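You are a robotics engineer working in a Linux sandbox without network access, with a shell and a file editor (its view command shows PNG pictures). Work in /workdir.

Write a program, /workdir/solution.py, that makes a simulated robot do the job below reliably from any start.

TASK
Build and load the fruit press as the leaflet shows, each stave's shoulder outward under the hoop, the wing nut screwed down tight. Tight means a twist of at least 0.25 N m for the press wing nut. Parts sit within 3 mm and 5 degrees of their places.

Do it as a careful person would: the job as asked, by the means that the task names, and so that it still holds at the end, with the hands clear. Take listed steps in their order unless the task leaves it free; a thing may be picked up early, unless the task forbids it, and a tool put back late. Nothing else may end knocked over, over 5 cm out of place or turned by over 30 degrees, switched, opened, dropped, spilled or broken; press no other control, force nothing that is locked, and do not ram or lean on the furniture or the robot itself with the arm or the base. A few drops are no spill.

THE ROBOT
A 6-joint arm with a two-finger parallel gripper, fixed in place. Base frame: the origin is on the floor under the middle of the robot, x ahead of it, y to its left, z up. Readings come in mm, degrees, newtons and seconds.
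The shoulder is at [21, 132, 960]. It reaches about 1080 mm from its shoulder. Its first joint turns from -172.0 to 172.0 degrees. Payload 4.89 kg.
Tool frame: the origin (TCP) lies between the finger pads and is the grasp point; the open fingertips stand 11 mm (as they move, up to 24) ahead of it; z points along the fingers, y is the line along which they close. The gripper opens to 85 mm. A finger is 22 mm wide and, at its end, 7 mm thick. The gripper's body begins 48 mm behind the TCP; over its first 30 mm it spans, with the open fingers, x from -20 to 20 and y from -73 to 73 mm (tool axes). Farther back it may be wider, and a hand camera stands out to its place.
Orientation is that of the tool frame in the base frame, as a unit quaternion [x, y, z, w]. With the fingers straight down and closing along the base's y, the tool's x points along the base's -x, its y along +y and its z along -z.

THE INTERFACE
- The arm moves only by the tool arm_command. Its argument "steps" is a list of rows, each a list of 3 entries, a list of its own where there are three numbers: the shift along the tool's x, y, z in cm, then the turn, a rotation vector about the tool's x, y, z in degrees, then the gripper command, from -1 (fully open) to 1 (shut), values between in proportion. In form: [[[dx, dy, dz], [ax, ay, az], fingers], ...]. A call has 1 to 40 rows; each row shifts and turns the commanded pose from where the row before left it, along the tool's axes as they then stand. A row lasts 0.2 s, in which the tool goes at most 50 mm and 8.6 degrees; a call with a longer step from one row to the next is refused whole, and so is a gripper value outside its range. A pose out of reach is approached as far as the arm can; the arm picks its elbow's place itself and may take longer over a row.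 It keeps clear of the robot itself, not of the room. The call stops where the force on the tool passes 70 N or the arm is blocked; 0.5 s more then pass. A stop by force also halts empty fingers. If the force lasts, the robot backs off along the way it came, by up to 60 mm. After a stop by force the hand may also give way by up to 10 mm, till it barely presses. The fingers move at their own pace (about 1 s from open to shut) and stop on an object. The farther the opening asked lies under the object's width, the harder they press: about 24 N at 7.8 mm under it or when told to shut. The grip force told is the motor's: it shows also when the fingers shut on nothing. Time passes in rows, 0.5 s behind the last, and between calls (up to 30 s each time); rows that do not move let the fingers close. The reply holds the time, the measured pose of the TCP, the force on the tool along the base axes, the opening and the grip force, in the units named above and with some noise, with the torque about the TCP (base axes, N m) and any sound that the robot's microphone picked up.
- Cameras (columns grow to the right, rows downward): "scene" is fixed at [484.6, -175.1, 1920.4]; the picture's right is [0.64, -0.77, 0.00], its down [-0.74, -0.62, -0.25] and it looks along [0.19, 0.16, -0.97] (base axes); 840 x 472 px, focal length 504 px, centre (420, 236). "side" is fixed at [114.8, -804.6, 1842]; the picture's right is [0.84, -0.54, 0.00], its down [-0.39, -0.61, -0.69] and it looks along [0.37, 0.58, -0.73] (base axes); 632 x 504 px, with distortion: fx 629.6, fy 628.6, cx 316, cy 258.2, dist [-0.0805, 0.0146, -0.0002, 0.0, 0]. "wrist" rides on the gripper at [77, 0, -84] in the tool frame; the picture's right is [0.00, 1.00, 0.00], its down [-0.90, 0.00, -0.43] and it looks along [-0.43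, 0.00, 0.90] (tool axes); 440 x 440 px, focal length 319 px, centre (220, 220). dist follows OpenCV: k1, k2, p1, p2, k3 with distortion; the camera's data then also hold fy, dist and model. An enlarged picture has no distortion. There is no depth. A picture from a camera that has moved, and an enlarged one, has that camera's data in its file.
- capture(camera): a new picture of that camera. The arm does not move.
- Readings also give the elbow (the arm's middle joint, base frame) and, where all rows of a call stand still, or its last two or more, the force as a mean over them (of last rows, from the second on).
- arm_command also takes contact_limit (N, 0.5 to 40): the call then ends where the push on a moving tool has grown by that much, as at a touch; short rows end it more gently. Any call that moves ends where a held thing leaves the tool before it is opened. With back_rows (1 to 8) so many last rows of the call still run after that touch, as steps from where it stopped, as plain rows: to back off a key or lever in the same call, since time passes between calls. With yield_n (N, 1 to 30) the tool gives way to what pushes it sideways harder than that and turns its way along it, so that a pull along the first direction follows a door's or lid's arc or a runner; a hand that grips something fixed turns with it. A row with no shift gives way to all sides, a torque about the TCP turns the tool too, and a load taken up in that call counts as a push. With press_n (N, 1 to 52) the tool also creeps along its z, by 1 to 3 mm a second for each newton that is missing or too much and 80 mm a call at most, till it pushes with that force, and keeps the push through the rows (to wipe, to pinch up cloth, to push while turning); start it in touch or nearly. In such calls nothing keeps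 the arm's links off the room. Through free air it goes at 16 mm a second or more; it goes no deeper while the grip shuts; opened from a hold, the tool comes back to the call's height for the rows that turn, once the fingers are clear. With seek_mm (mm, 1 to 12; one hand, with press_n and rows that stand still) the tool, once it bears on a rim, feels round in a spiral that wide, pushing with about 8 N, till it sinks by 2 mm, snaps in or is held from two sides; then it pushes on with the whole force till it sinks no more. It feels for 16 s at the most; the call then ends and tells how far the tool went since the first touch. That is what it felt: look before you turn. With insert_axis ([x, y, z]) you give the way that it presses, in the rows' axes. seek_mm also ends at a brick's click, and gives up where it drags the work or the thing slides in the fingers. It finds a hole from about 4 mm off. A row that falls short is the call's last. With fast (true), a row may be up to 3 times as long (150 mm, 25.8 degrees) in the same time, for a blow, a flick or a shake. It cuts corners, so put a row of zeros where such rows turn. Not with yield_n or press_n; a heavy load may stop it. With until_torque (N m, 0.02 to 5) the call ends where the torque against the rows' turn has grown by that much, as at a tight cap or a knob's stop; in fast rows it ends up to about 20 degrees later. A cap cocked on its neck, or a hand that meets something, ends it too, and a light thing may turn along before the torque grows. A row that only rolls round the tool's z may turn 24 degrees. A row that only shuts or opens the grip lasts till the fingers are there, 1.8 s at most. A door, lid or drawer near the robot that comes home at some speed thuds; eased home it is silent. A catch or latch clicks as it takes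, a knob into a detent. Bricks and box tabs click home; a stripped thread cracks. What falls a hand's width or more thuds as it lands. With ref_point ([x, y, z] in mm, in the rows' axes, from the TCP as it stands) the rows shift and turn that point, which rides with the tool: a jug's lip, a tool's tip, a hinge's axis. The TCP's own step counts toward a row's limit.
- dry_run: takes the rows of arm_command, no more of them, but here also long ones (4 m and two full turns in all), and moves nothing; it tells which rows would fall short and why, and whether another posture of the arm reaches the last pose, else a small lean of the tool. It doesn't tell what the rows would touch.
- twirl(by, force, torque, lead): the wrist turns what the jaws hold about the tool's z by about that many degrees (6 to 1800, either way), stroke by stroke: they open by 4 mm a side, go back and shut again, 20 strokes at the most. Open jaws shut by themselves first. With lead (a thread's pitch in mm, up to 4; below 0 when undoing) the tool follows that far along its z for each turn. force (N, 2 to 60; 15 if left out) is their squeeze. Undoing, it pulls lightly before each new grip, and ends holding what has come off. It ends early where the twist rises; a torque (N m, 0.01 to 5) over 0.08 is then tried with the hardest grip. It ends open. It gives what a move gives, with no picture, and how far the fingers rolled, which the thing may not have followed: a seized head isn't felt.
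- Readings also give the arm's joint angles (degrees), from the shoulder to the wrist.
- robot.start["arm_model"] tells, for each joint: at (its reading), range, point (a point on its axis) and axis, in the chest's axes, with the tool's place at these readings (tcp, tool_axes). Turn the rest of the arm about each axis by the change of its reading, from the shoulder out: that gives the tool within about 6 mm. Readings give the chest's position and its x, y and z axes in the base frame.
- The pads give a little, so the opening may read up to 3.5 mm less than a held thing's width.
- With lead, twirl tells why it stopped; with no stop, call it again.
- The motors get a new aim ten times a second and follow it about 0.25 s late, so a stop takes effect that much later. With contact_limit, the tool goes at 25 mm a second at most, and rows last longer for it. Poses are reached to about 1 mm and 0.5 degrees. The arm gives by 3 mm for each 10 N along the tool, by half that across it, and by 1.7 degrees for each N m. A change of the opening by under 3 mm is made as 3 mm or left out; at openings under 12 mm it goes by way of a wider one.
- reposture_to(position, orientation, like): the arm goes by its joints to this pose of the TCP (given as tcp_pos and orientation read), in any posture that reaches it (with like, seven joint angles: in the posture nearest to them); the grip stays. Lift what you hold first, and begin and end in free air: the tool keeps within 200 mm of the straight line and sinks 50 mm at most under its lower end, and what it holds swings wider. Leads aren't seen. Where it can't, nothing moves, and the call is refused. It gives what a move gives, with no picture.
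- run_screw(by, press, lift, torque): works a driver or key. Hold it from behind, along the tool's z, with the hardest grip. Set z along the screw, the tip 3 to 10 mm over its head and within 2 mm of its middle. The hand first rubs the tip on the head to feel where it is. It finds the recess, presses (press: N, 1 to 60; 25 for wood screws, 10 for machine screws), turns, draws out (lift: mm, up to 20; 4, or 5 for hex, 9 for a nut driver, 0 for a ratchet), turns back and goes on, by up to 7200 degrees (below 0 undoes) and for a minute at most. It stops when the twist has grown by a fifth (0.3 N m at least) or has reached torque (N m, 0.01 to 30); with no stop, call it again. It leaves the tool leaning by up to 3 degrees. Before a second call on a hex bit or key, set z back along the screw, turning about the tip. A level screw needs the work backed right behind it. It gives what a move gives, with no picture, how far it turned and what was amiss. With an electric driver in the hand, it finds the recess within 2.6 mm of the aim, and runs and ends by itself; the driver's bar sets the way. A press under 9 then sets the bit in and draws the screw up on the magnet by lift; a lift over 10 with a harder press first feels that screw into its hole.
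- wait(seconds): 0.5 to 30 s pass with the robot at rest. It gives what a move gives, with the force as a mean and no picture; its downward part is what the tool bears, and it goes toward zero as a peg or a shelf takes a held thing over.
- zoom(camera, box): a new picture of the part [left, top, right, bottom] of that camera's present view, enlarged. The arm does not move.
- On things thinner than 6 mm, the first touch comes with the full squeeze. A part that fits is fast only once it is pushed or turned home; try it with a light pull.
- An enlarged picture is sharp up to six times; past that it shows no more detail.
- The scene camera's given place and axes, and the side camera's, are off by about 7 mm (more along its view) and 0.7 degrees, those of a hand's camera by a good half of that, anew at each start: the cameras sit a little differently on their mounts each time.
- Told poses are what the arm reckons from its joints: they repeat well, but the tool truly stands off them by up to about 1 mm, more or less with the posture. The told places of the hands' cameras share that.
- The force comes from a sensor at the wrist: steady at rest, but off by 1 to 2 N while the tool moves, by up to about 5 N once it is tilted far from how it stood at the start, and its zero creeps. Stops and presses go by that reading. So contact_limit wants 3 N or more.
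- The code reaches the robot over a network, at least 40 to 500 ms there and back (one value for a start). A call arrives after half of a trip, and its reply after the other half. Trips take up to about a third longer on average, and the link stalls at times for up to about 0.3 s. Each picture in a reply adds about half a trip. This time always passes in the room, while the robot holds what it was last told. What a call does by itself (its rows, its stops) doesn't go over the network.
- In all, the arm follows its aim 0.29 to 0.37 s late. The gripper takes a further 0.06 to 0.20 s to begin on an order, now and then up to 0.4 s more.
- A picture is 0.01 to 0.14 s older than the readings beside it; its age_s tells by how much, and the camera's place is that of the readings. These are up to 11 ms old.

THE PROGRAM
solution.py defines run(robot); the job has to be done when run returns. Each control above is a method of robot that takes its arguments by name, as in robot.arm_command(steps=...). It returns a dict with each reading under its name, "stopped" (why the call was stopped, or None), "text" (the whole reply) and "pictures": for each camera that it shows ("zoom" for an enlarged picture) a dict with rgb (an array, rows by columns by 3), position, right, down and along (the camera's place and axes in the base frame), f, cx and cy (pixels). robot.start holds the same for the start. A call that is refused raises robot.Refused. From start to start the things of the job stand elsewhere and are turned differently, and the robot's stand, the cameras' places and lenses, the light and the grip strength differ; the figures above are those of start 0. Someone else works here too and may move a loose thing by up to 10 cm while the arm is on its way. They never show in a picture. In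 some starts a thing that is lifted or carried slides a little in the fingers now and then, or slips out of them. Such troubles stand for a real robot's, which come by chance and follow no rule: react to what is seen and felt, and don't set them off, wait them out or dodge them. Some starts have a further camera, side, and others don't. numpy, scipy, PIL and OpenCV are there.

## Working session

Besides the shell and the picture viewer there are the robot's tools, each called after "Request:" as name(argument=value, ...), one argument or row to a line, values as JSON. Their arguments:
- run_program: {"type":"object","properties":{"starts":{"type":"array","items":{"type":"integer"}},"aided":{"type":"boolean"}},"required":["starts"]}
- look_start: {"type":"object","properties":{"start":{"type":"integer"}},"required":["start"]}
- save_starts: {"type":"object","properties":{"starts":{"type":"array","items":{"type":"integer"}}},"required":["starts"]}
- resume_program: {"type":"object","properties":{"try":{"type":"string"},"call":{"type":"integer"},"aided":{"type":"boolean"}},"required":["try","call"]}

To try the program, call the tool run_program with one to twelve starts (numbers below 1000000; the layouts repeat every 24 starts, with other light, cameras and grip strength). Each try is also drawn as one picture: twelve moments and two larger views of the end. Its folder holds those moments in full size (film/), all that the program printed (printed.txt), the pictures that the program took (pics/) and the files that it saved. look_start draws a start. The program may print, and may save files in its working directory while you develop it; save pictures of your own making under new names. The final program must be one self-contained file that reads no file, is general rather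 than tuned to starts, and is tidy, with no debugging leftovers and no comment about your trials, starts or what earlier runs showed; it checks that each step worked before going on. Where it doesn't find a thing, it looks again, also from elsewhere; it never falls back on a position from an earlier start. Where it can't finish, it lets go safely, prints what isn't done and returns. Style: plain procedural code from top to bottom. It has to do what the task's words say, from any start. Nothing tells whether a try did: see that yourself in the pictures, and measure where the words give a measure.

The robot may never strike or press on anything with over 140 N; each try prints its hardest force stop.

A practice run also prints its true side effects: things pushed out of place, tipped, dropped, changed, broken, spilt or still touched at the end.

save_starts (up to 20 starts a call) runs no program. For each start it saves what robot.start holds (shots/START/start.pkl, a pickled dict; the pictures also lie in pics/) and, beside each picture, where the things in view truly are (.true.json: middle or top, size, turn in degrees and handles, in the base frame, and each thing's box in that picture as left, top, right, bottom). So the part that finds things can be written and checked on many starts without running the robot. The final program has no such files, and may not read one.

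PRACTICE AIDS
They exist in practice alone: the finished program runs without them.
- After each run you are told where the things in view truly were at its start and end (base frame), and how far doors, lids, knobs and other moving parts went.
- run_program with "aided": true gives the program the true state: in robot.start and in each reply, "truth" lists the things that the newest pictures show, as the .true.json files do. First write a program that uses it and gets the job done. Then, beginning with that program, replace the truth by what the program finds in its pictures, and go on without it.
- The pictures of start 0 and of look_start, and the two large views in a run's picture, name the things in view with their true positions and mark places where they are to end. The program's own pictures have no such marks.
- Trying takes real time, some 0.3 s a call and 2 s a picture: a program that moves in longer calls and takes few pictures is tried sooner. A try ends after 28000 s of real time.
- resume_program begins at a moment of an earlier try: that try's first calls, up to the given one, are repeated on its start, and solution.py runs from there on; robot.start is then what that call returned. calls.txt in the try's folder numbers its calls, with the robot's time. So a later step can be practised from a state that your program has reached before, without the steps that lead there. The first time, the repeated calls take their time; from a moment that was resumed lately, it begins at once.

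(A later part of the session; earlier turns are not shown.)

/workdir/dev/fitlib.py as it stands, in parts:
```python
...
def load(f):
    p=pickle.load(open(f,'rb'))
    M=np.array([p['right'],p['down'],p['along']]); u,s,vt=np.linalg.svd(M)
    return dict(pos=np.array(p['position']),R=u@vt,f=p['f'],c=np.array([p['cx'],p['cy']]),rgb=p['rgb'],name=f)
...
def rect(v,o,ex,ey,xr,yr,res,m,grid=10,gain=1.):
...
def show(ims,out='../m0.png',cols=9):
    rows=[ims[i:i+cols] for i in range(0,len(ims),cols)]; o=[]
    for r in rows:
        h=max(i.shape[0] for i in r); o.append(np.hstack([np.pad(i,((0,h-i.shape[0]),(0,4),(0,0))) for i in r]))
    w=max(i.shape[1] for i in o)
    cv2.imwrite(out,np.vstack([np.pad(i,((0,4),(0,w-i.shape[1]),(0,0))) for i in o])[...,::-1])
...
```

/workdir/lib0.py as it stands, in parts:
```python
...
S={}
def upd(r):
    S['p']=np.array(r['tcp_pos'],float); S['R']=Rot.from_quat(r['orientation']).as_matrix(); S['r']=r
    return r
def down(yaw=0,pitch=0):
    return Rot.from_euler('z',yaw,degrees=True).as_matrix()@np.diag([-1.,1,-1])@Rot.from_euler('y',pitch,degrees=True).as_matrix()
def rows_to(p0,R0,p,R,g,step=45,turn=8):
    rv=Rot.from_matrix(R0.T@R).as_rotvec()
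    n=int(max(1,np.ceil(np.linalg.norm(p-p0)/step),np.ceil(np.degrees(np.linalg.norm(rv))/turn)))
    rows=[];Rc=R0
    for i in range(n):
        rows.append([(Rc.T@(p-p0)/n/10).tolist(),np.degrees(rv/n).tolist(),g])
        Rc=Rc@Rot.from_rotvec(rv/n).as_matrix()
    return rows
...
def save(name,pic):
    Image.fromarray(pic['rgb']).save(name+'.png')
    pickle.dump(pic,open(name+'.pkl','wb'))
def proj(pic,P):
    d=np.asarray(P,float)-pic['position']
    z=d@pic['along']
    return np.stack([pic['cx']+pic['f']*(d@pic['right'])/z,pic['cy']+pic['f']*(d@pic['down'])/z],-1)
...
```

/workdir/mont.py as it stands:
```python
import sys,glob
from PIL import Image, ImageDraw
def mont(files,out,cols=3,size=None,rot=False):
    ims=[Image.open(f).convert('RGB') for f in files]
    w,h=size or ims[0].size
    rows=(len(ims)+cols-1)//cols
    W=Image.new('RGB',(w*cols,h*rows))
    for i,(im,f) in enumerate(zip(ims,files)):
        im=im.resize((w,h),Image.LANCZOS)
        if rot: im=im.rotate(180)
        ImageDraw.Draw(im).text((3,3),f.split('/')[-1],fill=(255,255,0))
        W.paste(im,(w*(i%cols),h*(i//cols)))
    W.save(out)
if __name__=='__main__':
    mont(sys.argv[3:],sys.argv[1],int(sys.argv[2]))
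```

View /workdir/m0.png

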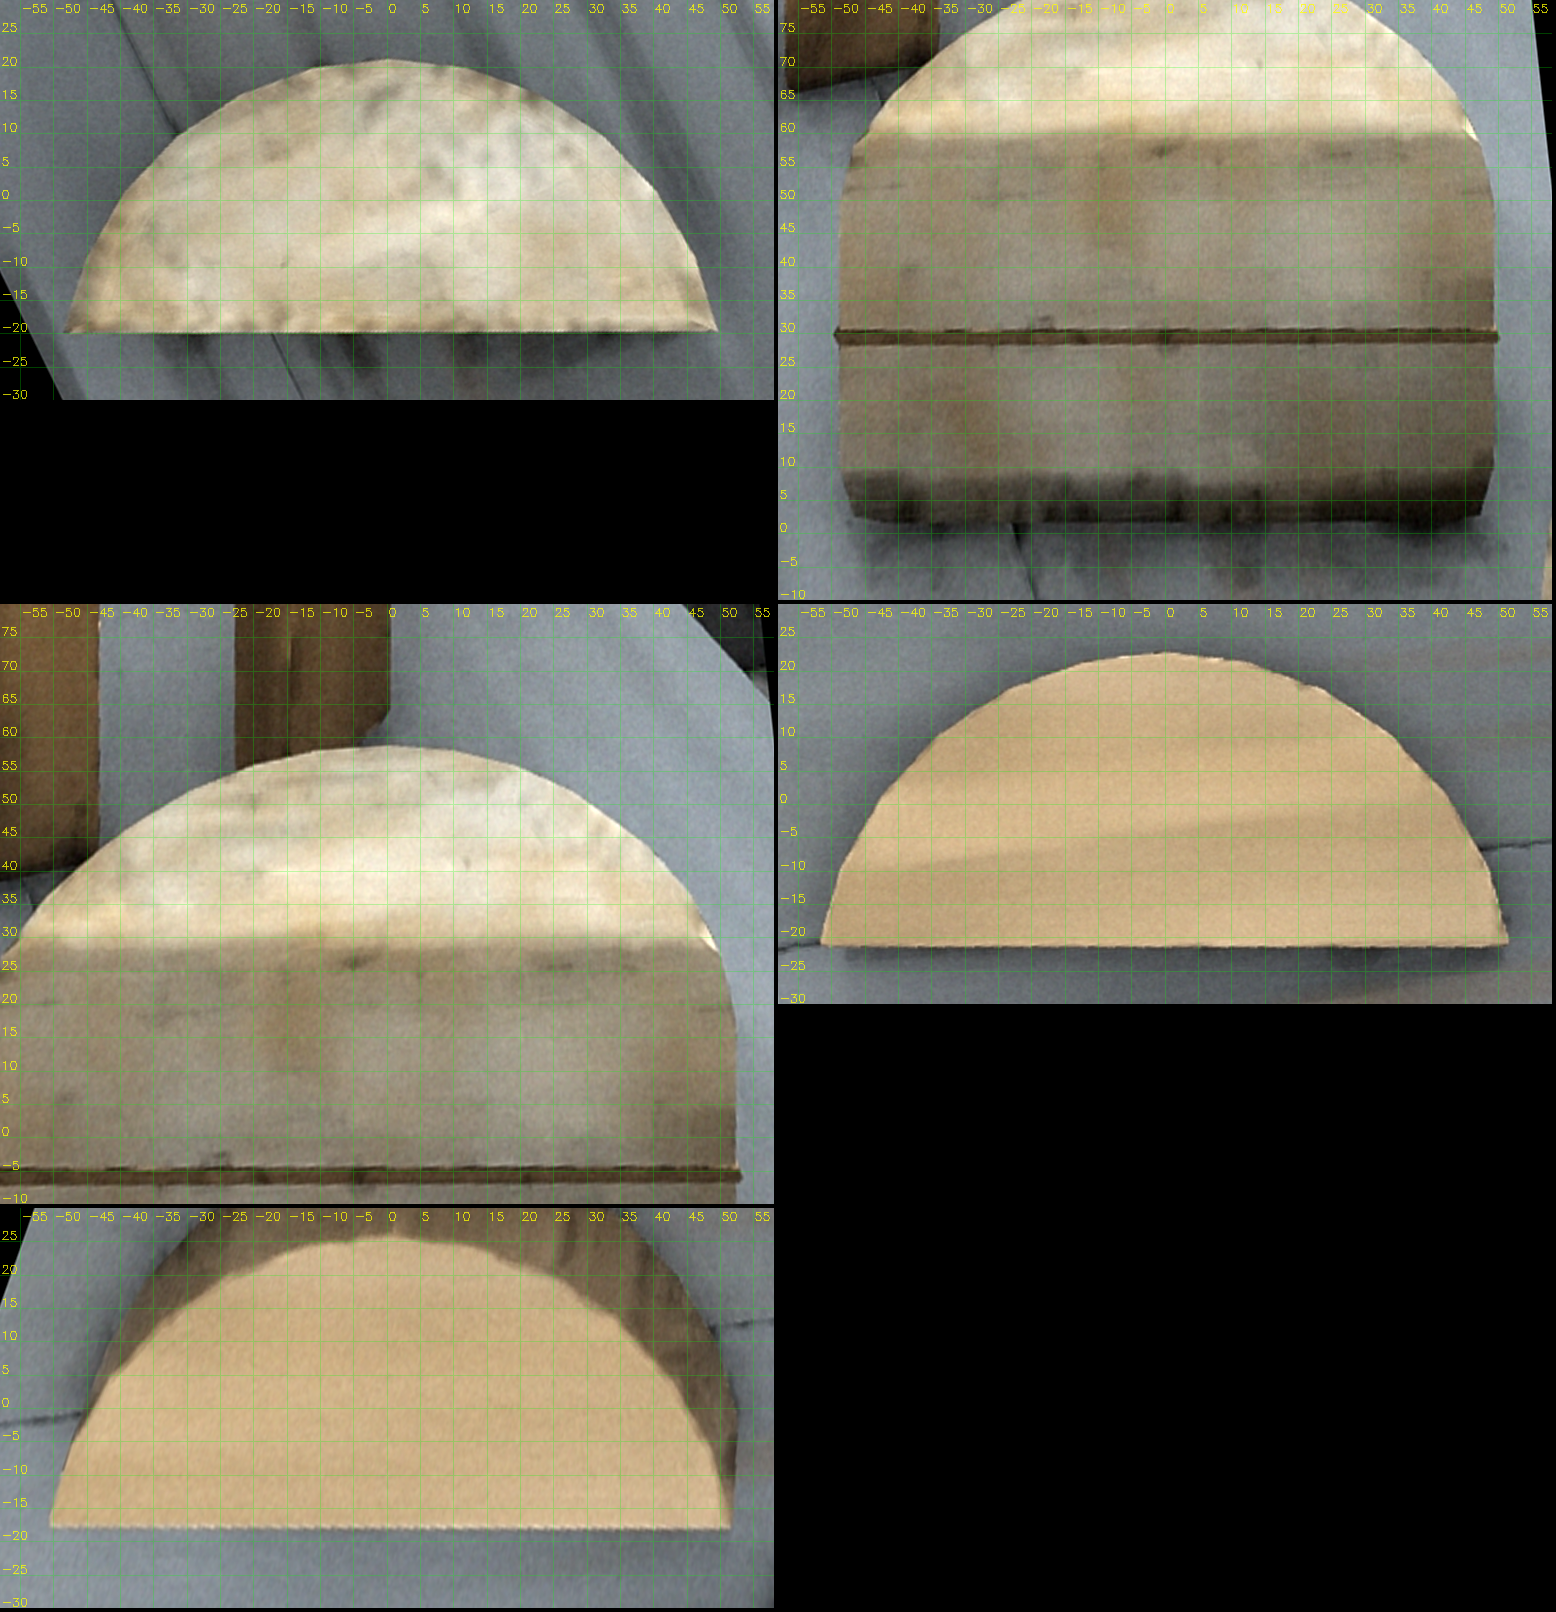

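Request:
run_program(
  starts=[0],
)

```text
start 0: the program ran to its end; ended at 84 s after 53 calls; force stops 0; side effects: none; picture: runs/004_start0/film.png
truly, at the start (base frame, mm): oak stave middle [899.0, -43.0, 792.0], turned -165.0 degrees; oak stave middle [1042.0, 223.0, 792.0], turned 26.0 degrees; oak stave middle [627.0, 238.0, 792.0], turned -121.0 degrees; oak stave middle [741.0, 394.0, 792.0], turned -116.0 degrees; oak stave middle [951.0, 198.0, 792.0], turned -75.0 degrees; oak stave middle [685.0, 235.0, 792.0], turned 98.0 degrees; oak stave middle [599.0, 295.0, 792.0], turned -109.0 degrees; oak stave middle [890.0, 425.0, 792.0], turned -161.0 degrees; oak stave middle [589.0, 352.0, 792.0], turned 65.0 degrees; oak stave middle [948.0, -17.0, 792.0], turned 33.0 degrees; pulp bundle middle [624.0, 27.0, 771.0], turned 57.0 degrees; half-moon board middle [698.0, 309.0, 747.0], turned -98.0 degrees; pulp bundle middle [655.0, 130.0, 771.0], turned 116.0 degrees; half-moon board middle [669.0, 455.0, 747.0], turned -172.0 degrees; press block middle [616.0, -421.0, 751.0], turned 158.0 degrees; press block middle [599.0, -81.0, 751.0], turned 13.0 degrees
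truly, at the end (base frame, mm): oak stave middle [899.0, -43.0, 792.0], turned -165.0 degrees; oak stave middle [1042.0, 223.0, 792.0], turned 26.0 degrees; oak stave middle [627.0, 238.0, 792.0], turned -121.0 degrees; oak stave middle [741.0, 394.0, 792.0], turned -116.0 degrees; oak stave middle [951.0, 198.0, 792.0], turned -75.0 degrees; oak stave middle [685.0, 235.0, 792.0], turned 98.0 degrees; oak stave middle [599.0, 295.0, 792.0], turned -109.0 degrees; oak stave middle [890.0, 425.0, 792.0], turned -161.0 degrees; oak stave middle [589.0, 352.0, 792.0], turned 65.0 degrees; oak stave middle [948.0, -17.0, 792.0], turned 33.0 degrees; pulp bundle middle [624.0, 27.0, 771.0], turned 57.0 degrees; half-moon board middle [698.0, 309.0, 747.0], turned -98.0 degrees; pulp bundle middle [655.0, 130.0, 771.0], turned 116.0 degrees; half-moon board middle [669.0, 455.0, 747.0], turned -172.0 degrees; press block middle [616.0, -421.0, 751.0], turned 158.0 degrees; press block middle [599.0, -81.0, 751.0], turned 13.0 degrees
2] [0.008, 1.0, 0.0, 0.001] [0.1, 0.5, -0.2] 64.3 0.1 [-24.7, 5.6, 0.0, 90.4, 96.1, 90.0, -23.8] None
g0 35.0 [599.1, -100.6, 1100.2] [0.008, 1.0, 0.0, 0.001] [0.4, 0.3, -0.3] 42.4 0.0 [-24.7, 5.6, 0.0, 90.4, 96.1, 90.0, -23.8] None
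g0.25 37.4 [599.1, -100.6, 1100.2] [0.008, 1.0, 0.0, 0.001] [0.2, 0.3, -0.2] 32.0 0.1 [-24.7, 5.6, 0.0, 90.4, 96.1, 90.0, -23.8] None
g0.5 39.0 [599.1, -100.6, 1100.2] [0.008, 1.0, 0.0, 0.001] [0.3, 0.0, -0.2] 21.2 0.0 [-24.7, 5.6, 0.0, 90.4, 96.1, 90.0, -23.8] None
g0.6 41.3 [599.1, -100.6, 1100.2] [0.008, 1.0, 0.0, 0.001] [0.2, 0.2, -0.1] 17.2 0.0 [-24.7, 5.6, 0.0, 90.4, 96.1, 90.0, -23.8] None
g0.7 42.9 [599.1, -100.6, 1100.2] [0.008, 1.0, 0.0, 0.001] [0.3, 0.3, -0.1] 13.2 0.0 [-24.7, 5.6, 0.0, 90.4, 96.1, 90.0, -23.8] None
g0.8 44.5 [599.1, -100.6, 1100.2] [0.008, 1.0, 0.0, 0.001] [0.5, 0.2, -0.1] 8.4 0.1 [-24.7, 5.6, 0.0, 90.4, 96.1, 90.0, -23.8] None
g1 46.2 [599.1, -100.6, 1100.2] [0.008, 1.0, 0.0, 0.001] [0.3, 0.3, -0.3] 0.0 17.6 [-24.7, 5.6, 0.0, 90.4, 96.1, 90.0, -23.8] None
go 49.4 [450.5, -329.6, 1250.2] [-0.479, 0.878, -0.001, 0.002] [0.8, 0.6, -0.6] 85.2 0.1 [-55.5, 2.1, 0.0, 72.0, 74.1, 89.7, -112.8] None
go 50.4 [449.8, -330.3, 1250.1] [-0.475, 0.88, 0.003, -0.003] [0.0, 0.1, -0.2] 85.2 0.1 [-55.3, 2.5, 0.0, 71.5, 73.6, 90.4, -112.0] None
[449.9, -330.3, 1250.1] [-0.475, 0.88, 0.003, -0.003]
go 56.1 [450.3, -330.6, 1250.1] [0.284, 0.959, 0.0, 0.001] [0.4, 0.5, -0.2] 85.2 0.1 [-55.5, 2.2, 0.0, 71.9, 74.2, 90.0, -22.4] None
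go 58.0 [450.0, -329.9, 1250.0] [0.267, 0.901, -0.099, 0.326] [1.1, -0.6, 0.1] 85.2 0.1 [-65.3, -19.5, 0.0, 106.9, 122.8, 70.1, -25.9] None
[450.1, -329.8, 1250.0] [0.267, 0.902, -0.099, 0.326]
go 63.9 [450.1, -329.2, 1250.1] [-0.48, 0.877, 0.002, 0.004] [0.3, 0.0, -0.4] 16.8 0.1 [-55.6, 2.1, 0.0, 71.9, 73.9, 89.6, -113.0] None
go 64.9 [449.5, -330.6, 1250.2] [-0.475, 0.88, -0.001, -0.002] [0.1, 0.3, 0.0] 16.8 0.0 [-55.4, 2.1, 0.0, 72.0, 74.3, 90.2, -112.2] None
[449.6, -330.6, 1250.1] [-0.475, 0.88, -0.001, -0.002]
go 70.7 [450.4, -329.6, 1250.1] [0.284, 0.959, 0.001, 0.0] [0.6, 0.4, -1.5] 16.8 0.0 [-55.4, 2.2, 0.0, 71.9, 74.1, 89.9, -22.4] None
go 72.7 [450.2, -330.1, 1249.8] [0.265, 0.902, -0.097, 0.328] [1.2, -0.2, 0.3] 16.8 0.0 [-65.5, -19.5, 0.0, 107.0, 122.8, 69.7, -26.2] None
[450.2, -330.1, 1249.8] [0.265, 0.902, -0.097, 0.327]
go 81.8 [899.9, -11.0, 1009.5] [0.003, 0.985, 0.001, 0.174] [-0.1, -0.8, -0.1] 85.2 0.0 [-11.1, 39.2, 0.0, 63.4, 122.2, 86.2, -10.1] None
every row is in reach
```

```bash
cd /workdir; D=runs/004_start0; head -24 $D/printed.txt | cut -c1-110; python3 - <<'EOF'
from mont import mont
D='runs/004_start0/'
mont([D+'hand%d.png'%i for i in range(4)],'m0.png',2)
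mont([D+n+'.png' for n in ['G-1','G0','G0.5','G1','LL','LA','LB']],'m1.png',4)
EOF
```

```text
go 2.7 [600.0, -100.5, 1099.8] [0.0, 1.0, 0.001, 0.0] [0.4, 0.7, -0.1] 85.2 0.1 [-24.7, 5.8, 0.0, 90.2, 96.0, 
wait 4.0 [600.0, -100.3, 1099.8] [0.0, 1.0, 0.0, 0.001] [0.3, 0.7, 0.1] 85.2 0.0 [-24.7, 5.7, 0.0, 90.3, 96.0,
wait 5.3 [600.0, -100.3, 1099.8] [0.0, 1.0, 0.0, 0.001] [0.0, 0.6, 0.2] 85.2 0.1 [-24.7, 5.7, 0.0, 90.3, 96.0,
wait 6.6 [600.0, -100.3, 1099.8] [0.0, 1.0, 0.0, 0.001] [0.1, 0.6, 0.2] 85.2 0.1 [-24.7, 5.7, 0.0, 90.3, 96.0,
zero 7.6 [600.0, -100.3, 1099.8] [0.0, 1.0, 0.0, 0.001] [0.3, 0.4, 0.3] 85.2 0.1 [-24.7, 5.7, 0.0, 90.3, 96.0,
zero 8.7 [600.0, -100.3, 1099.8] [0.0, 1.0, 0.0, 0.001] [0.3, 0.6, 0.2] 85.2 0.1 [-24.7, 5.7, 0.0, 90.3, 96.0,
zero 9.8 [600.0, -100.3, 1099.8] [0.0, 1.0, 0.0, 0.001] [0.3, 0.6, 0.2] 85.2 0.1 [-24.7, 5.7, 0.0, 90.3, 96.0,
zero 10.8 [600.0, -100.3, 1099.8] [0.0, 1.0, 0.0, 0.001] [0.1, 0.9, 0.2] 85.2 0.1 [-24.7, 5.7, 0.0, 90.3, 96.0
small 12.3 [600.0, -100.3, 1099.8] [0.0, 1.0, 0.0, 0.001] [0.3, 0.9, 0.2] 85.2 0.0 [-24.7, 5.7, 0.0, 90.3, 96.
small 13.7 [599.4, -99.9, 1100.1] [0.004, 1.0, 0.0, 0.001] [0.6, 0.3, 0.2] 85.2 0.1 [-24.6, 5.6, 0.0, 90.4, 96
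small 15.2 [599.4, -99.9, 1100.1] [0.004, 1.0, 0.0, 0.001] [0.5, 0.2, -0.1] 85.2 0.0 [-24.6, 5.6, 0.0, 90.4, 9
small 16.7 [599.4, -99.9, 1100.1] [0.004, 1.0, 0.0, 0.001] [0.2, 0.3, 0.0] 85.2 0.2 [-24.6, 5.6, 0.0, 90.4, 96
big 19.1 [601.5, 94.8, 1100.1] [0.004, 1.0, 0.0, 0.001] [0.1, 0.0, 0.0] 85.2 0.1 [-4.2, 5.8, 0.0, 90.1, 96.0, 
big back 21.6 [599.3, -99.5, 1100.5] [0.008, 1.0, -0.001, 0.001] [-0.4, 0.2, 0.0] 85.2 0.1 [-24.6, 5.6, 0.0, 9
zero 23.9 [599.3, -99.4, 1100.5] [0.008, 1.0, 0.0, 0.001] [-0.1, 0.1, 0.2] 85.2 0.0 [-24.6, 5.6, 0.0, 90.3, 96
big 25.8 [601.3, 95.9, 1100.5] [0.008, 1.0, -0.001, 0.001] [0.1, 0.5, 0.4] 85.2 0.1 [-4.0, 5.8, 0.0, 90.1, 96.
big back 27.8 [599.2, -100.7, 1100.2] [0.008, 1.0, 0.0, 0.001] [0.0, 0.4, -0.2] 85.2 0.0 [-24.7, 5.6, 0.0, 90.
zero 29.2 [599.1, -100.6, 1100.2] [0.008, 1.0, 0.0, 0.001] [0.1, 0.4, -0.2] 85.2 0.0 [-24.7, 5.6, 0.0, 90.4, 9
g-1 30.7 [599.1, -100.6, 1100.2] [0.008, 1.0, 0.0, 0.001] [0.1, 0.3, -0.4] 85.2 0.1 [-24.7, 5.6, 0.0, 90.4, 96
g-0.5 33.1 [599.1, -100.6, 1100.2] [0.008, 1.0, 0.0, 0.001] [0.1, 0.5, -0.2] 64.3 0.1 [-24.7, 5.6, 0.0, 90.4, 
g0 35.0 [599.1, -100.6, 1100.2] [0.008, 1.0, 0.0, 0.001] [0.4, 0.3, -0.3] 42.4 0.0 [-24.7, 5.6, 0.0, 90.4, 96.
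g0.25 37.4 [599.1, -100.6, 1100.2] [0.008, 1.0, 0.0, 0.001] [0.2, 0.3, -0.2] 32.0 0.1 [-24.7, 5.6, 0.0, 90.4, 
g0.5 39.0 [599.1, -100.6, 1100.2] [0.008, 1.0, 0.0, 0.001] [0.3, 0.0, -0.2] 21.2 0.0 [-24.7, 5.6, 0.0, 90.4, 9
g0.6 41.3 [599.1, -100.6, 1100.2] [0.008, 1.0, 0.0, 0.001] [0.2, 0.2, -0.1] 17.2 0.0 [-24.7, 5.6, 0.0, 90.4, 9
```

View /workdir/m0.png

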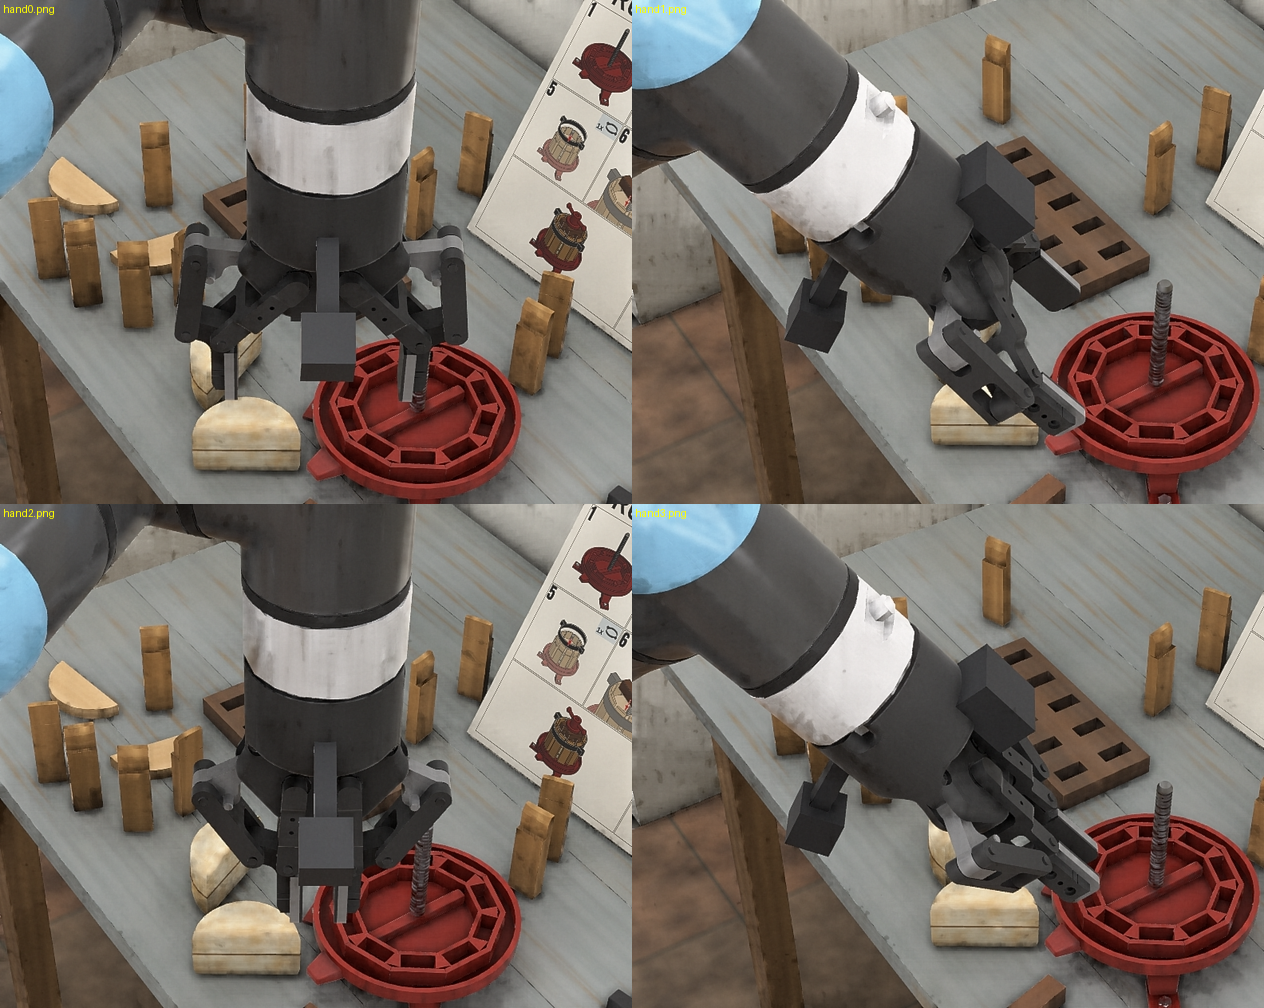

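View /workdir/m1.png

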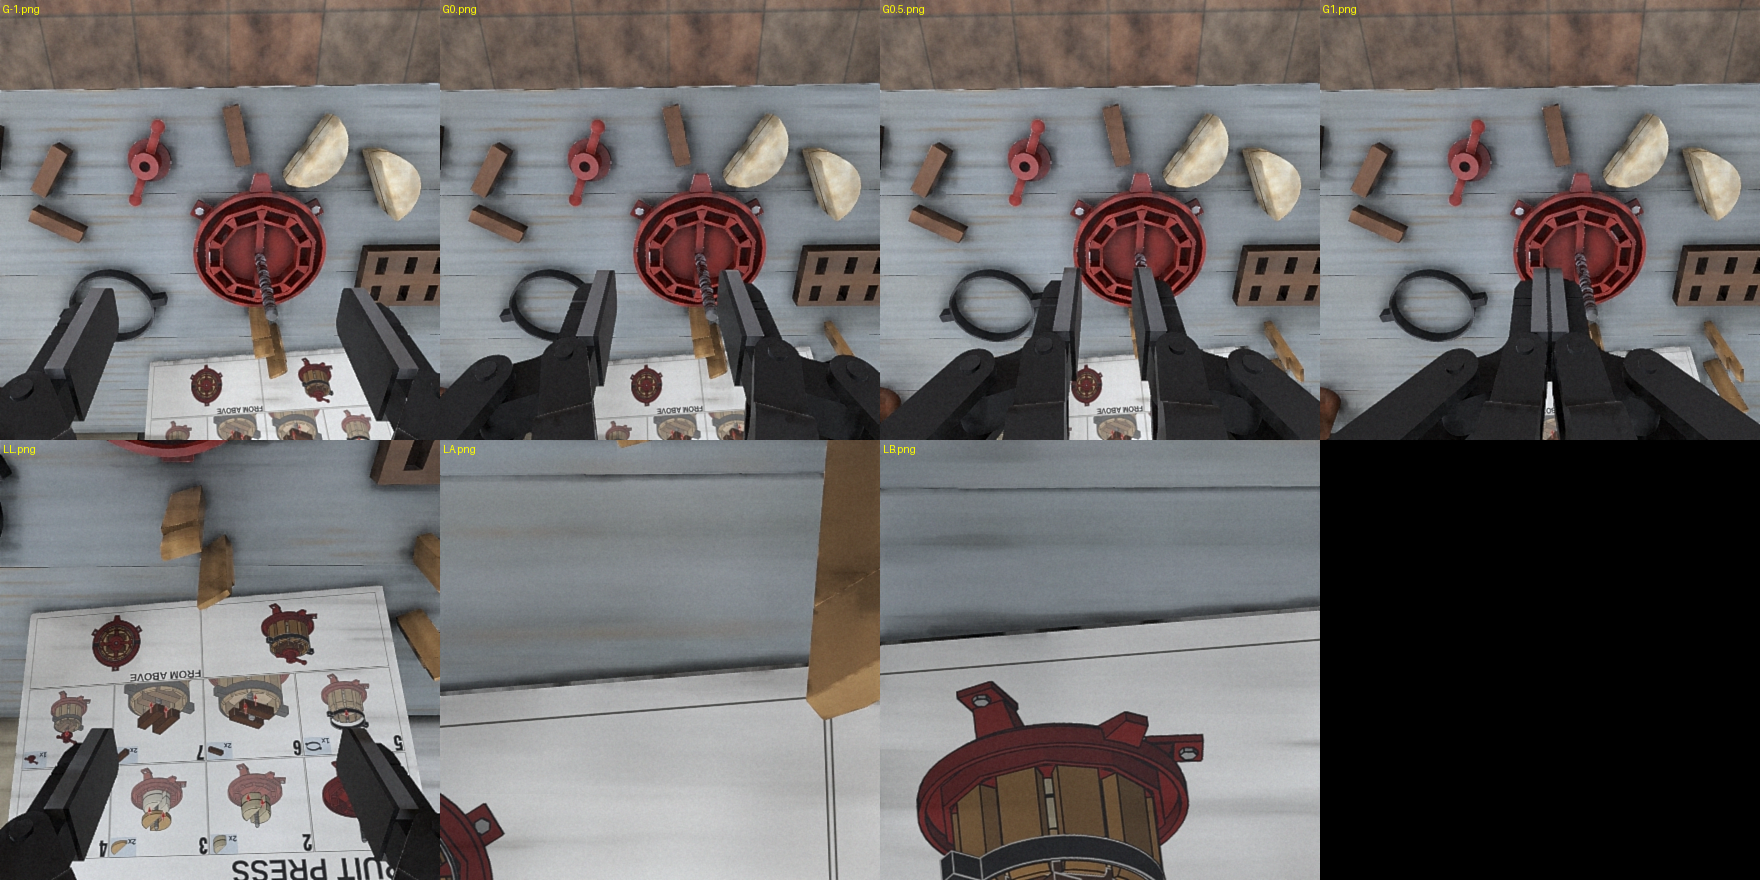

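```bash
cd /workdir/dev; python3 - <<'EOF'
from fitlib import *
D='../runs/004_start0/'; m=np.zeros(6)
ims=[]
for k in (1,3):
    v=load(D+'hand%d.pkl'%k); z=pickle.load(open(D+'hand%d.pkl'%k,'rb')); p,R=z['p'],z['R']
    print(R.T@(v['pos']-p))
    ims.append(rect(v,p,R[:,0],-R[:,2],(-110,110),(-40,200),.33,m,10,1.6))
for k in (0,2):
    v=load(D+'hand%d.pkl'%k); z=pickle.load(open(D+'hand%d.pkl'%k,'rb')); p,R=z['p'],z['R']
    print(R.T@(v['pos']-p))
    ims.append(rect(v,p+R[:,0]*12,R[:,1],-R[:,2],(-110,110),(-40,200),.33,m,10,1.6))
show(ims,cols=2)
EOF
```

```text
[-361.24134184 -583.27008728 -466.33017083]
[-360.80493115 -581.20296656 -469.43281023]
[ 581.77626302   24.58107751 -590.30775907]
[ 582.56396148   19.77202564 -589.19914103]
```

View /workdir/m0.png

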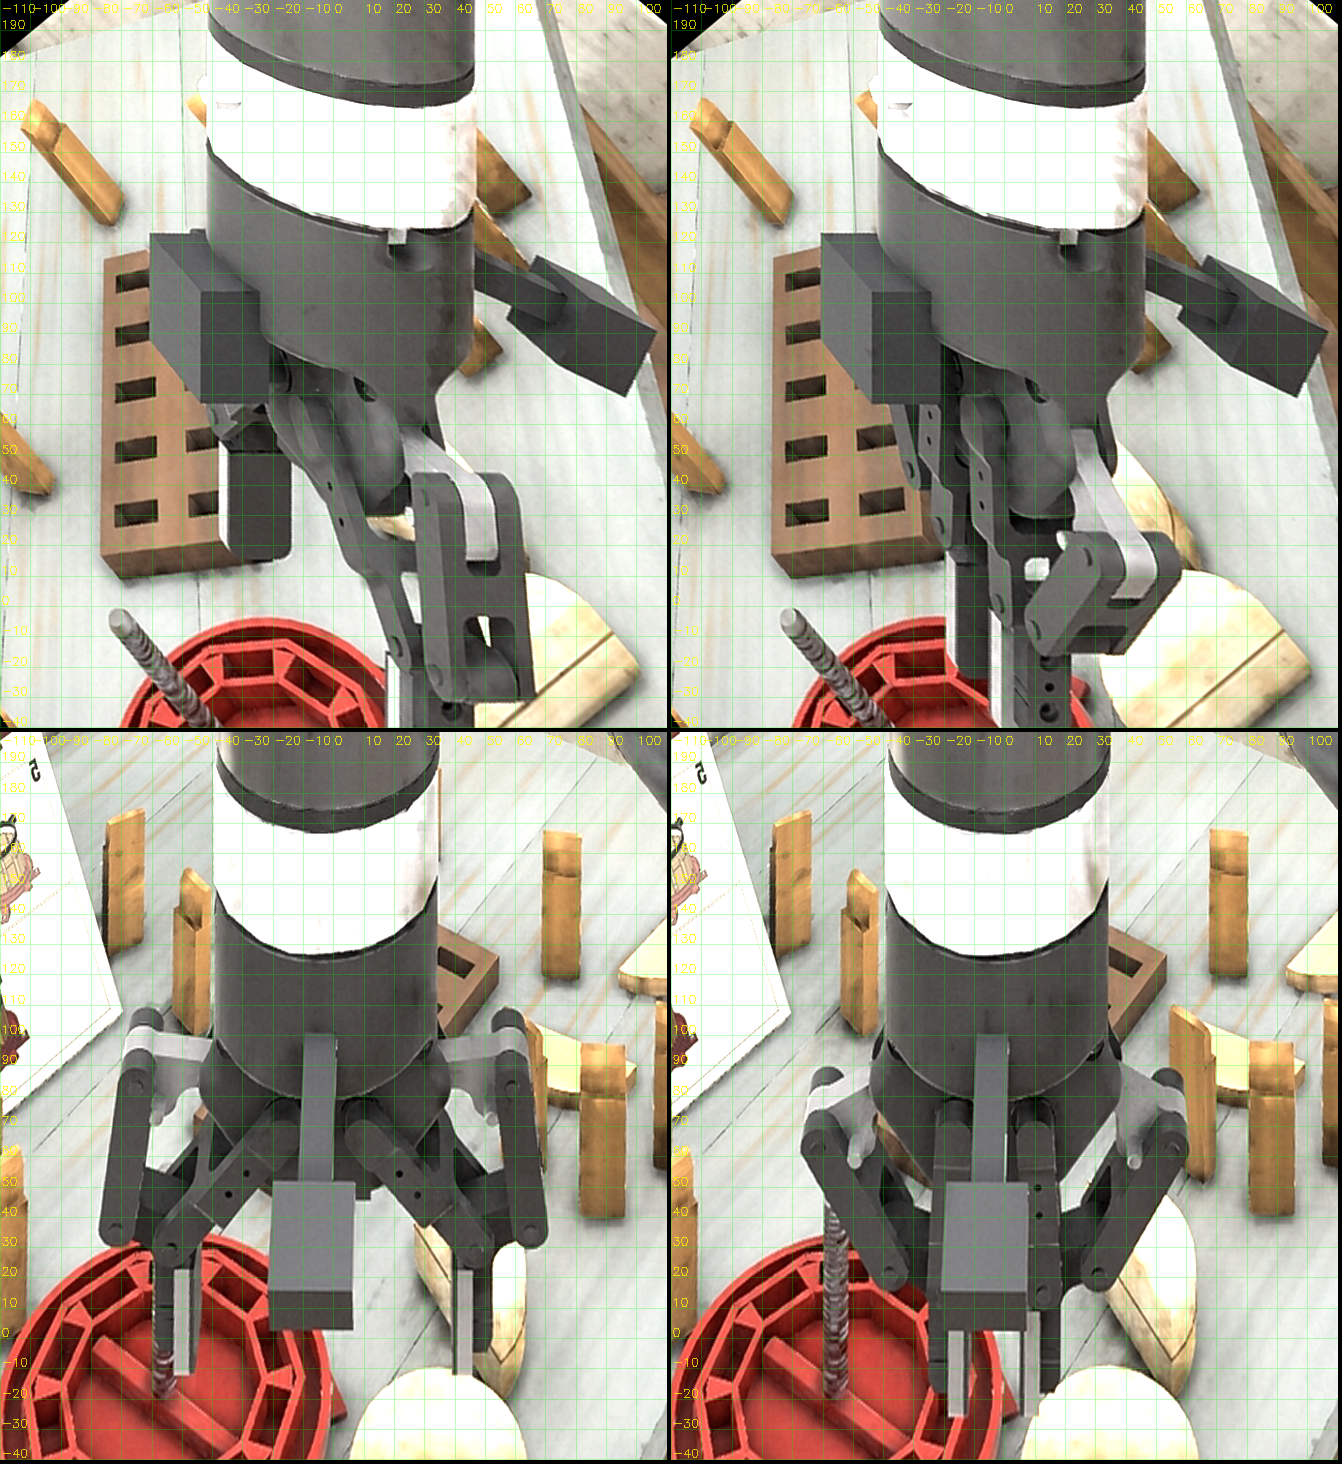

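```bash
cd /workdir; cat >> lib0.py <<'EOF'
def pr(t,r): print(t,r['time_s'],r['tcp_pos'],r['orientation'],'F',r['ft_force'],r['wrist_torque'],'w',r['grip_width'],r['finger_force'],r['stopped'],[k for k in r if 'sound' in k and r[k]] or '')
def G(w): return float(np.clip(1-w/42.5,-1,1))
def tip(w): return 11+np.sqrt(57.5**2-(37-(85-w)/2)**2)-44
def mv(robot,p,R=None,w=None,step=40,hold=1,tag=None,**kw):
    if 'cp' not in S: S['cp'],S['cR'],S['w']=S['p'],S['R'],S['r']['grip_width']
    R=S['cR'] if R is None else R
    if w is not None: S['w']=w
    p=np.array(p,float)
    rows=rows_to(S['cp'],S['cR'],p,R,G(S['w']),step)+[[[0,0,0],[0,0,0],G(S['w'])]]*hold
    for i in range(0,len(rows),40):
        r=upd(robot.arm_command(steps=rows[i:i+40],**kw))
        if r['stopped']: break
    if r['stopped']: S['cp'],S['cR']=S['p'],S['R']
    else: S['cp'],S['cR']=p,R
    if tag: pr(tag+' err'+str((S['p']-p).round(1))+str(np.degrees(Rot.from_matrix(R.T@S['R']).as_rotvec()).round(2)),r)
    return r
def grip(robot,w,tag=None):
    S['w']=w; r=upd(robot.arm_command(steps=[[[0,0,0],[0,0,0],G(w)]]*3))
    if tag: pr(tag,r)
    return r
def dirs(yaw):
    a=np.radians(yaw); return np.array([np.cos(a),np.sin(a),0]),np.array([-np.sin(a),np.cos(a),0]),np.array([0,0,1.])
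def cap(robot,n,box=None):
    save(n,robot.zoom(camera='wrist',box=box)['pictures']['zoom'] if box else robot.capture(camera='wrist')['pictures']['wrist'])
def side(robot,n,P,h=50,cam='side'):
    u=proj(CAMS[cam],P); save(n,robot.zoom(camera=cam,box=[int(u[0]-h*1.25),int(u[1]-h),int(u[0]+h*1.25),int(u[1]+h)])['pictures']['zoom'])
CAMS={'side':{'position': np.array([ 114.8, -804.6, 1842. ]), 'right': np.array([ 0.8406, -0.5417,  0.    ]), 'down': np.array([-0.3942, -0.6117, -0.6859]), 'along': np.array([ 0.3716,  0.5766, -0.7277]), 'f': 629.6, 'cx': 316.0, 'cy': 258.2}}
C=np.array([759.7,-49.7,778]); UP=np.array([0,0,1.])
def tr(r,name): print([(t['centre'],t['yaw'],t['tilt']) for t in r['truth'] if t['name']==name])
EOF
cat lib0.py > solution.py; cat >> solution.py <<'EOF'
def half(robot,c,yaw,H,W,side_,z0,name,depth,off=30):
    ex,ey,ez=dirs(yaw)
    ty=(yaw+90+90)%180-90
    d=dirs(ty)[0]
    # tool yaw ty; hand sits on the camera side of the middle
    c=np.array([c[0],c[1],740.]); Rr=W+9
    wg=np.sqrt(Rr**2-(off-11)**2)-9
    p=c-d*off+ex*(wg/2-W/2)+ez*(H-depth+tip(wg))
    mv(robot,[p[0],p[1],1000],down(ty),wg+16)
    mv(robot,p+ez*70,tag='pre'); cap(robot,name+'a')
    mv(robot,p,step=10,contact_limit=8,tag='down')
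    grip(robot,0,'grip'); cap(robot,name+'b')
    mv(robot,[p[0],p[1],1000],step=20,tag='up'); cap(robot,name+'c')
    sgn=np.sign(ex@dirs(ty)[1])
    ty2=0 if sgn==side_ else 180
    ty2=ty2 if ty2==0 else (-179.9)
    ty2=0 if sgn==side_ else 180
    d=dirs(ty2)[0]
    q=C-d*off+np.array([0,side_*(9+wg/2),z0+H-depth+tip(wg)])
    if ty2: mv(robot,[q[0],q[1],1020],down(-90+0*ty2))
    mv(robot,[q[0],q[1]+side_*10,1020],down(ty2),tag='over'); cap(robot,name+'d')
    mv(robot,q+ez*30+[0,side_*3,0],step=20,tag='hover'); 
    mv(robot,q+ez*24,step=20,tag='hover'); cap(robot,name+'e'); side(robot,name+'s',C+ez*80)
    mv(robot,q-ez*4,step=3,contact_limit=6,tag='set')
    grip(robot,wg+10,'open')
    r=mv(robot,[q[0],q[1],1020],step=20,tag='away'); cap(robot,name+'f')
    print([(t['name'],t['centre'],t['yaw'],t['tilt']) for t in r['truth'] if 'stave' not in t['name'] and 'block' not in t['name']])
def run(robot):
    upd(robot.start)
    mv(robot,[700,-50,1150],down(0,0),tag='a')
    mv(robot,[900,-10,1010],down(0,-20),tag='b')
    cap(robot,'LA',[80,165,154,239]); cap(robot,'LB',[122,230,196,304]); cap(robot,'LC',[205,225,279,299])
    mv(robot,[700,-50,1050],down(0,0),tag='c')
    for k in range(3):
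        mv(robot,S['cp']+[.3,.3,-9],step=3,tag='fine')
    for k in range(2):
        mv(robot,S['cp']+[.3,.3,9],down(.3*k),step=9,tag='fine9')
    half(robot,[655,130],116,60,41,1,0,'pa',25)
    half(robot,[624,27],57,60,41,-1,0,'pb',25)
EOF
```

```text
(no output)
```

Request:
run_program(
  starts=[0],
  aided=true,
)

```text
start 0: the program ran to its end; ended at 83 s after 48 calls; force stops 0; side effects: none; picture: runs/005_start0/film.png
truly, at the start (base frame, mm): oak stave middle [899.0, -43.0, 792.0], turned -165.0 degrees; oak stave middle [1042.0, 223.0, 792.0], turned 26.0 degrees; oak stave middle [627.0, 238.0, 792.0], turned -121.0 degrees; oak stave middle [741.0, 394.0, 792.0], turned -116.0 degrees; oak stave middle [951.0, 198.0, 792.0], turned -75.0 degrees; oak stave middle [685.0, 235.0, 792.0], turned 98.0 degrees; oak stave middle [599.0, 295.0, 792.0], turned -109.0 degrees; oak stave middle [890.0, 425.0, 792.0], turned -161.0 degrees; oak stave middle [589.0, 352.0, 792.0], turned 65.0 degrees; oak stave middle [948.0, -17.0, 792.0], turned 33.0 degrees; pulp bundle middle [624.0, 27.0, 771.0], turned 57.0 degrees; half-moon board middle [698.0, 309.0, 747.0], turned -98.0 degrees; pulp bundle middle [655.0, 130.0, 771.0], turned 116.0 degrees; half-moon board middle [669.0, 455.0, 747.0], turned -172.0 degrees; press block middle [616.0, -421.0, 751.0], turned 158.0 degrees; press block middle [599.0, -81.0, 751.0], turned 13.0 degrees
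truly, at the end (base frame, mm): oak stave middle [899.0, -43.0, 792.0], turned -165.0 degrees; oak stave middle [1042.0, 223.0, 792.0], turned 26.0 degrees; oak stave middle [627.0, 238.0, 792.0], turned -121.0 degrees; oak stave middle [741.0, 394.0, 792.0], turned -116.0 degrees; oak stave middle [951.0, 198.0, 792.0], turned -75.0 degrees; oak stave middle [685.0, 235.0, 792.0], turned 98.0 degrees; oak stave middle [599.0, 295.0, 792.0], turned -109.0 degrees; oak stave middle [890.0, 425.0, 792.0], turned -161.0 degrees; oak stave middle [589.0, 352.0, 792.0], turned 65.0 degrees; oak stave middle [948.0, -17.0, 792.0], turned 33.0 degrees; pulp bundle middle [759.0, -80.0, 813.0], turned -90.0 degrees; half-moon board middle [698.0, 309.0, 747.0], turned -98.0 degrees; pulp bundle middle [761.0, -20.0, 813.0], turned 91.0 degrees; half-moon board middle [669.0, 455.0, 747.0], turned -172.0 degrees; press block middle [616.0, -421.0, 751.0], turned 158.0 degrees; press block middle [599.0, -81.0, 751.0], turned 13.0 degrees
01, 0.0] F [0.4, -0.5, -1.0] [0.07, 0.1, 0.03] w 36.9 23.8 stopped in row 9: the force on the tool changed by as much as was asked; the commanded pose now lies on the row's line, as far along as the tool got 
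open 45.1 [730.3, -22.7, 840.2] [-0.002, 1.0, 0.001, 0.0] F [0.2, -0.4, 0.1] [0.06, 0.06, 0.03] w 47.2 0.0 None 
away err[-0.9  0.4  0.2][ 0.    0.   -0.11] 48.0 [728.8, -21.7, 1020.2] [-0.002, 1.0, 0.001, 0.0] F [0.3, -0.1, -0.4] [0.03, 0.06, 0.0] w 47.2 0.0 None 
[('pulp bundle', [624.0, 27.0, 771.0], 57.0, 0), ('half-moon board', [698.0, 309.0, 747.0], -98.0, 0), ('pulp bundle', [760.0, -21.0, 813.0], 90.0, 0), ('half-moon board', [669.0, 455.0, 747.0], -172.0, 0)]
pre err[-0.4  0.1  0.6][-0.03 -0.11  0.24] 52.5 [597.4, 41.9, 868.6] [0.286, 0.958, 0.0, 0.001] F [0.2, 0.3, -0.7] [-0.04, 0.04, 0.01] w 53.2 0.0 None 
down err[-0.5  0.  -0.3][-0.03 -0.11  0.24] 57.0 [597.3, 41.8, 797.7] [0.286, 0.958, 0.0, 0.001] F [-0.4, -0.1, 0.3] [0.02, -0.05, 0.03] w 53.2 0.1 None 
grip 58.8 [597.3, 41.9, 798.0] [0.286, 0.958, 0.0, 0.001] F [-0.7, 0.3, 0.0] [-0.01, -0.04, 0.03] w 36.9 23.9 None 
up err[-1.3  0.5  0.9][0.   0.   0.24] 62.7 [596.5, 42.3, 1000.9] [0.286, 0.958, 0.0, 0.0] F [-0.1, 0.3, -1.8] [-0.01, 0.04, -0.01] w 36.9 23.4 None 
over err[-0.4  0.4  1.6][ 0.    0.23 -0.23] 69.5 [789.3, -86.9, 1021.6] [1.0, 0.002, 0.002, 0.0] F [-0.3, 0.5, -0.9] [-0.05, -0.07, 0.01] w 36.9 23.4 None 
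hover err[-1.1  0.2  0.4][ 0.11  0.23 -0.34] 72.8 [788.6, -80.1, 866.4] [1.0, 0.003, 0.002, -0.001] F [0.2, 0.8, -2.0] [-0.1, 0.0, 0.01] w 36.9 23.2 None 
hover err[-0.6  0.2  0.6][ 0.11  0.23 -0.34] 74.1 [789.1, -77.1, 860.6] [1.0, 0.003, 0.002, -0.001] F [0.0, 0.1, -1.7] [0.0, -0.04, 0.01] w 36.9 23.7 None 
set err[-0.5  0.1  8.2][ 0.23  0.11 -0.34] 78.0 [789.2, -77.2, 840.2] [1.0, 0.003, 0.001, -0.002] F [-0.3, 0.5, -2.1] [-0.06, -0.08, 0.0] w 36.9 23.7 stopped in row 9: the force on the tool changed by as much as was asked; the commanded pose now lies on the row's line, as far along as the tool got 
open 79.9 [789.3, -77.3, 840.4] [1.0, 0.003, 0.001, -0.002] F [0.2, 0.1, -0.2] [-0.07, 0.03, 0.01] w 47.2 0.1 None 
away err[0.3 1.6 0.2][-0.11  0.11 -0.  ] 82.8 [790.0, -75.7, 1020.2] [1.0, 0.003, 0.002, -0.001] F [-0.3, 0.2, 0.0] [-0.02, -0.02, 0.01] w 47.2 0.0 None 
[('pulp bundle', [759.0, -80.0, 813.0], -90.0, 0), ('half-moon board', [698.0, 309.0, 747.0], -98.0, 0), ('pulp bundle', [761.0, -20.0, 813.0], 91.0, 0), ('half-moon board', [669.0, 455.0, 747.0], -172.0, 0)]
```

```bash
cd /workdir; D=runs/005_start0; head -17 $D/printed.txt | cut -c1-170; python3 - <<'EOF'
from mont import mont
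D='runs/005_start0/'
mont([D+n+'.png' for n in ['paa','pab','pac','pae','pas','paf','pbe','pbf']],'m0.png',4)
mont([D+n+'.png' for n in ['LA','LB','LC']],'m1.png',3,(660,660),True)
EOF
```

```text
a err[-0.1  0.  -0.4][-0.11  0.    0.  ] 3.0 [699.9, -50.0, 1149.6] [0.0, 1.0, 0.001, 0.0] F [0.0, 0.2, 0.7] [-0.01, 0.0, 0.0] w 85.2 0.1 None 
b err[-0.2  0.3 -0.3][0.13 0.08 0.09] 5.4 [899.8, -9.7, 1009.7] [0.001, 0.985, -0.001, 0.173] F [0.2, -0.1, -0.4] [0.02, 0.03, 0.01] w 85.2 0.1 None 
c err[-0.1 -0.3  0.3][-0.11 -0.34  0.  ] 9.6 [699.9, -50.3, 1050.3] [0.0, 1.0, 0.001, 0.003] F [-0.2, 0.1, -0.4] [-0.02, -0.03, 0.01] w 85.2 0.0 None 
fine err[-0.1 -0.6  0.4][-0.11 -0.34  0.  ] 11.5 [700.2, -50.3, 1041.4] [0.0, 1.0, 0.001, 0.003] F [0.4, -0.3, -0.2] [0.05, 0.05, 0.03] w 85.2 0.0 None 
fine err[-0.1 -0.3  0.2][-0.11 -0.34  0.  ] 13.3 [700.5, -49.7, 1032.2] [0.0, 1.0, 0.001, 0.003] F [0.1, -0.4, 0.3] [0.08, 0.02, 0.05] w 85.2 0.0 None 
fine err[ 0.6 -0.1  0.7][-0.11 -0.34  0.  ] 15.2 [701.5, -49.2, 1023.7] [0.0, 1.0, 0.001, 0.003] F [0.3, -0.1, 0.2] [0.02, 0.06, 0.02] w 85.2 0.0 None 
fine9 err[ 0.6 -0.2  0.7][-0.11 -0.34  0.  ] 16.7 [701.8, -49.0, 1032.7] [0.0, 1.0, 0.001, 0.003] F [0.0, 0.2, 0.3] [-0.04, 0.0, -0.01] w 85.2 0.1 None 
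fine9 err[ 0.2 -0.5  0.4][-0.11 -0.34 -0.16] 18.1 [701.7, -49.0, 1041.4] [-0.004, 1.0, 0.001, 0.003] F [0.4, 0.0, -0.7] [0.0, 0.04, 0.01] w 85.2 0.0 None 
pre err[ 0.3 -0.6  0.3][ 0.03 -0.11  0.12] 22.0 [629.2, 114.6, 868.3] [-0.224, 0.975, 0.0, 0.001] F [-0.1, 0.5, -0.1] [-0.08, -0.01, 0.03] w 53.2 0.0 None 
down err[ 0.3 -0.5  0.2][ 0.03 -0.11  0.12] 26.5 [629.2, 114.7, 798.2] [-0.224, 0.975, 0.0, 0.001] F [0.3, -0.1, 0.3] [0.05, 0.06, 0.03] w 53.2 0.0 None 
grip 28.5 [629.2, 114.7, 798.3] [-0.224, 0.975, 0.0, 0.001] F [0.6, -0.2, 0.1] [0.01, 0.09, 0.02] w 36.9 23.5 None 
up err[-0.7 -0.5  0.6][0.   0.   0.12] 32.3 [628.2, 114.7, 1000.6] [-0.224, 0.975, 0.0, 0.0] F [0.4, -0.1, -2.3] [0.01, 0.11, -0.01] w 36.9 23.6 None 
over err[-0.3 -0.7  0.7][-0.11  0.11 -0.11] 34.9 [729.4, -12.8, 1020.7] [-0.001, 1.0, 0.001, -0.001] F [0.2, -0.1, -0.7] [0.02, 0.1, 0.02] w 36.9 24.1 None 
hover err[-0.3 -0.4  0.7][-0.11  0.11 -0.11] 38.1 [729.4, -19.5, 866.7] [-0.001, 1.0, 0.001, -0.001] F [0.1, -0.2, -1.6] [0.04, 0.08, 0.03] w 36.9 23.5 None 
hover err[-0.2 -0.5  0.7][-0.11  0.   -0.11] 39.4 [729.5, -22.6, 860.7] [-0.001, 1.0, 0.001, 0.0] F [0.3, -0.2, -2.2] [0.02, 0.11, 0.03] w 36.9 23.7 None 
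set err[ 0.7 -0.6  8.2][-0.11  0.   -0.11] 43.3 [730.4, -22.7, 840.2] [-0.001, 1.0, 0.001, 0.0] F [0.4, -0.5, -1.0] [0.07, 0.1, 0.03] w 36.9 23.8 stopped in row 9: the fo
open 45.1 [730.3, -22.7, 840.2] [-0.002, 1.0, 0.001, 0.0] F [0.2, -0.4, 0.1] [0.06, 0.06, 0.03] w 47.2 0.0 None 
```

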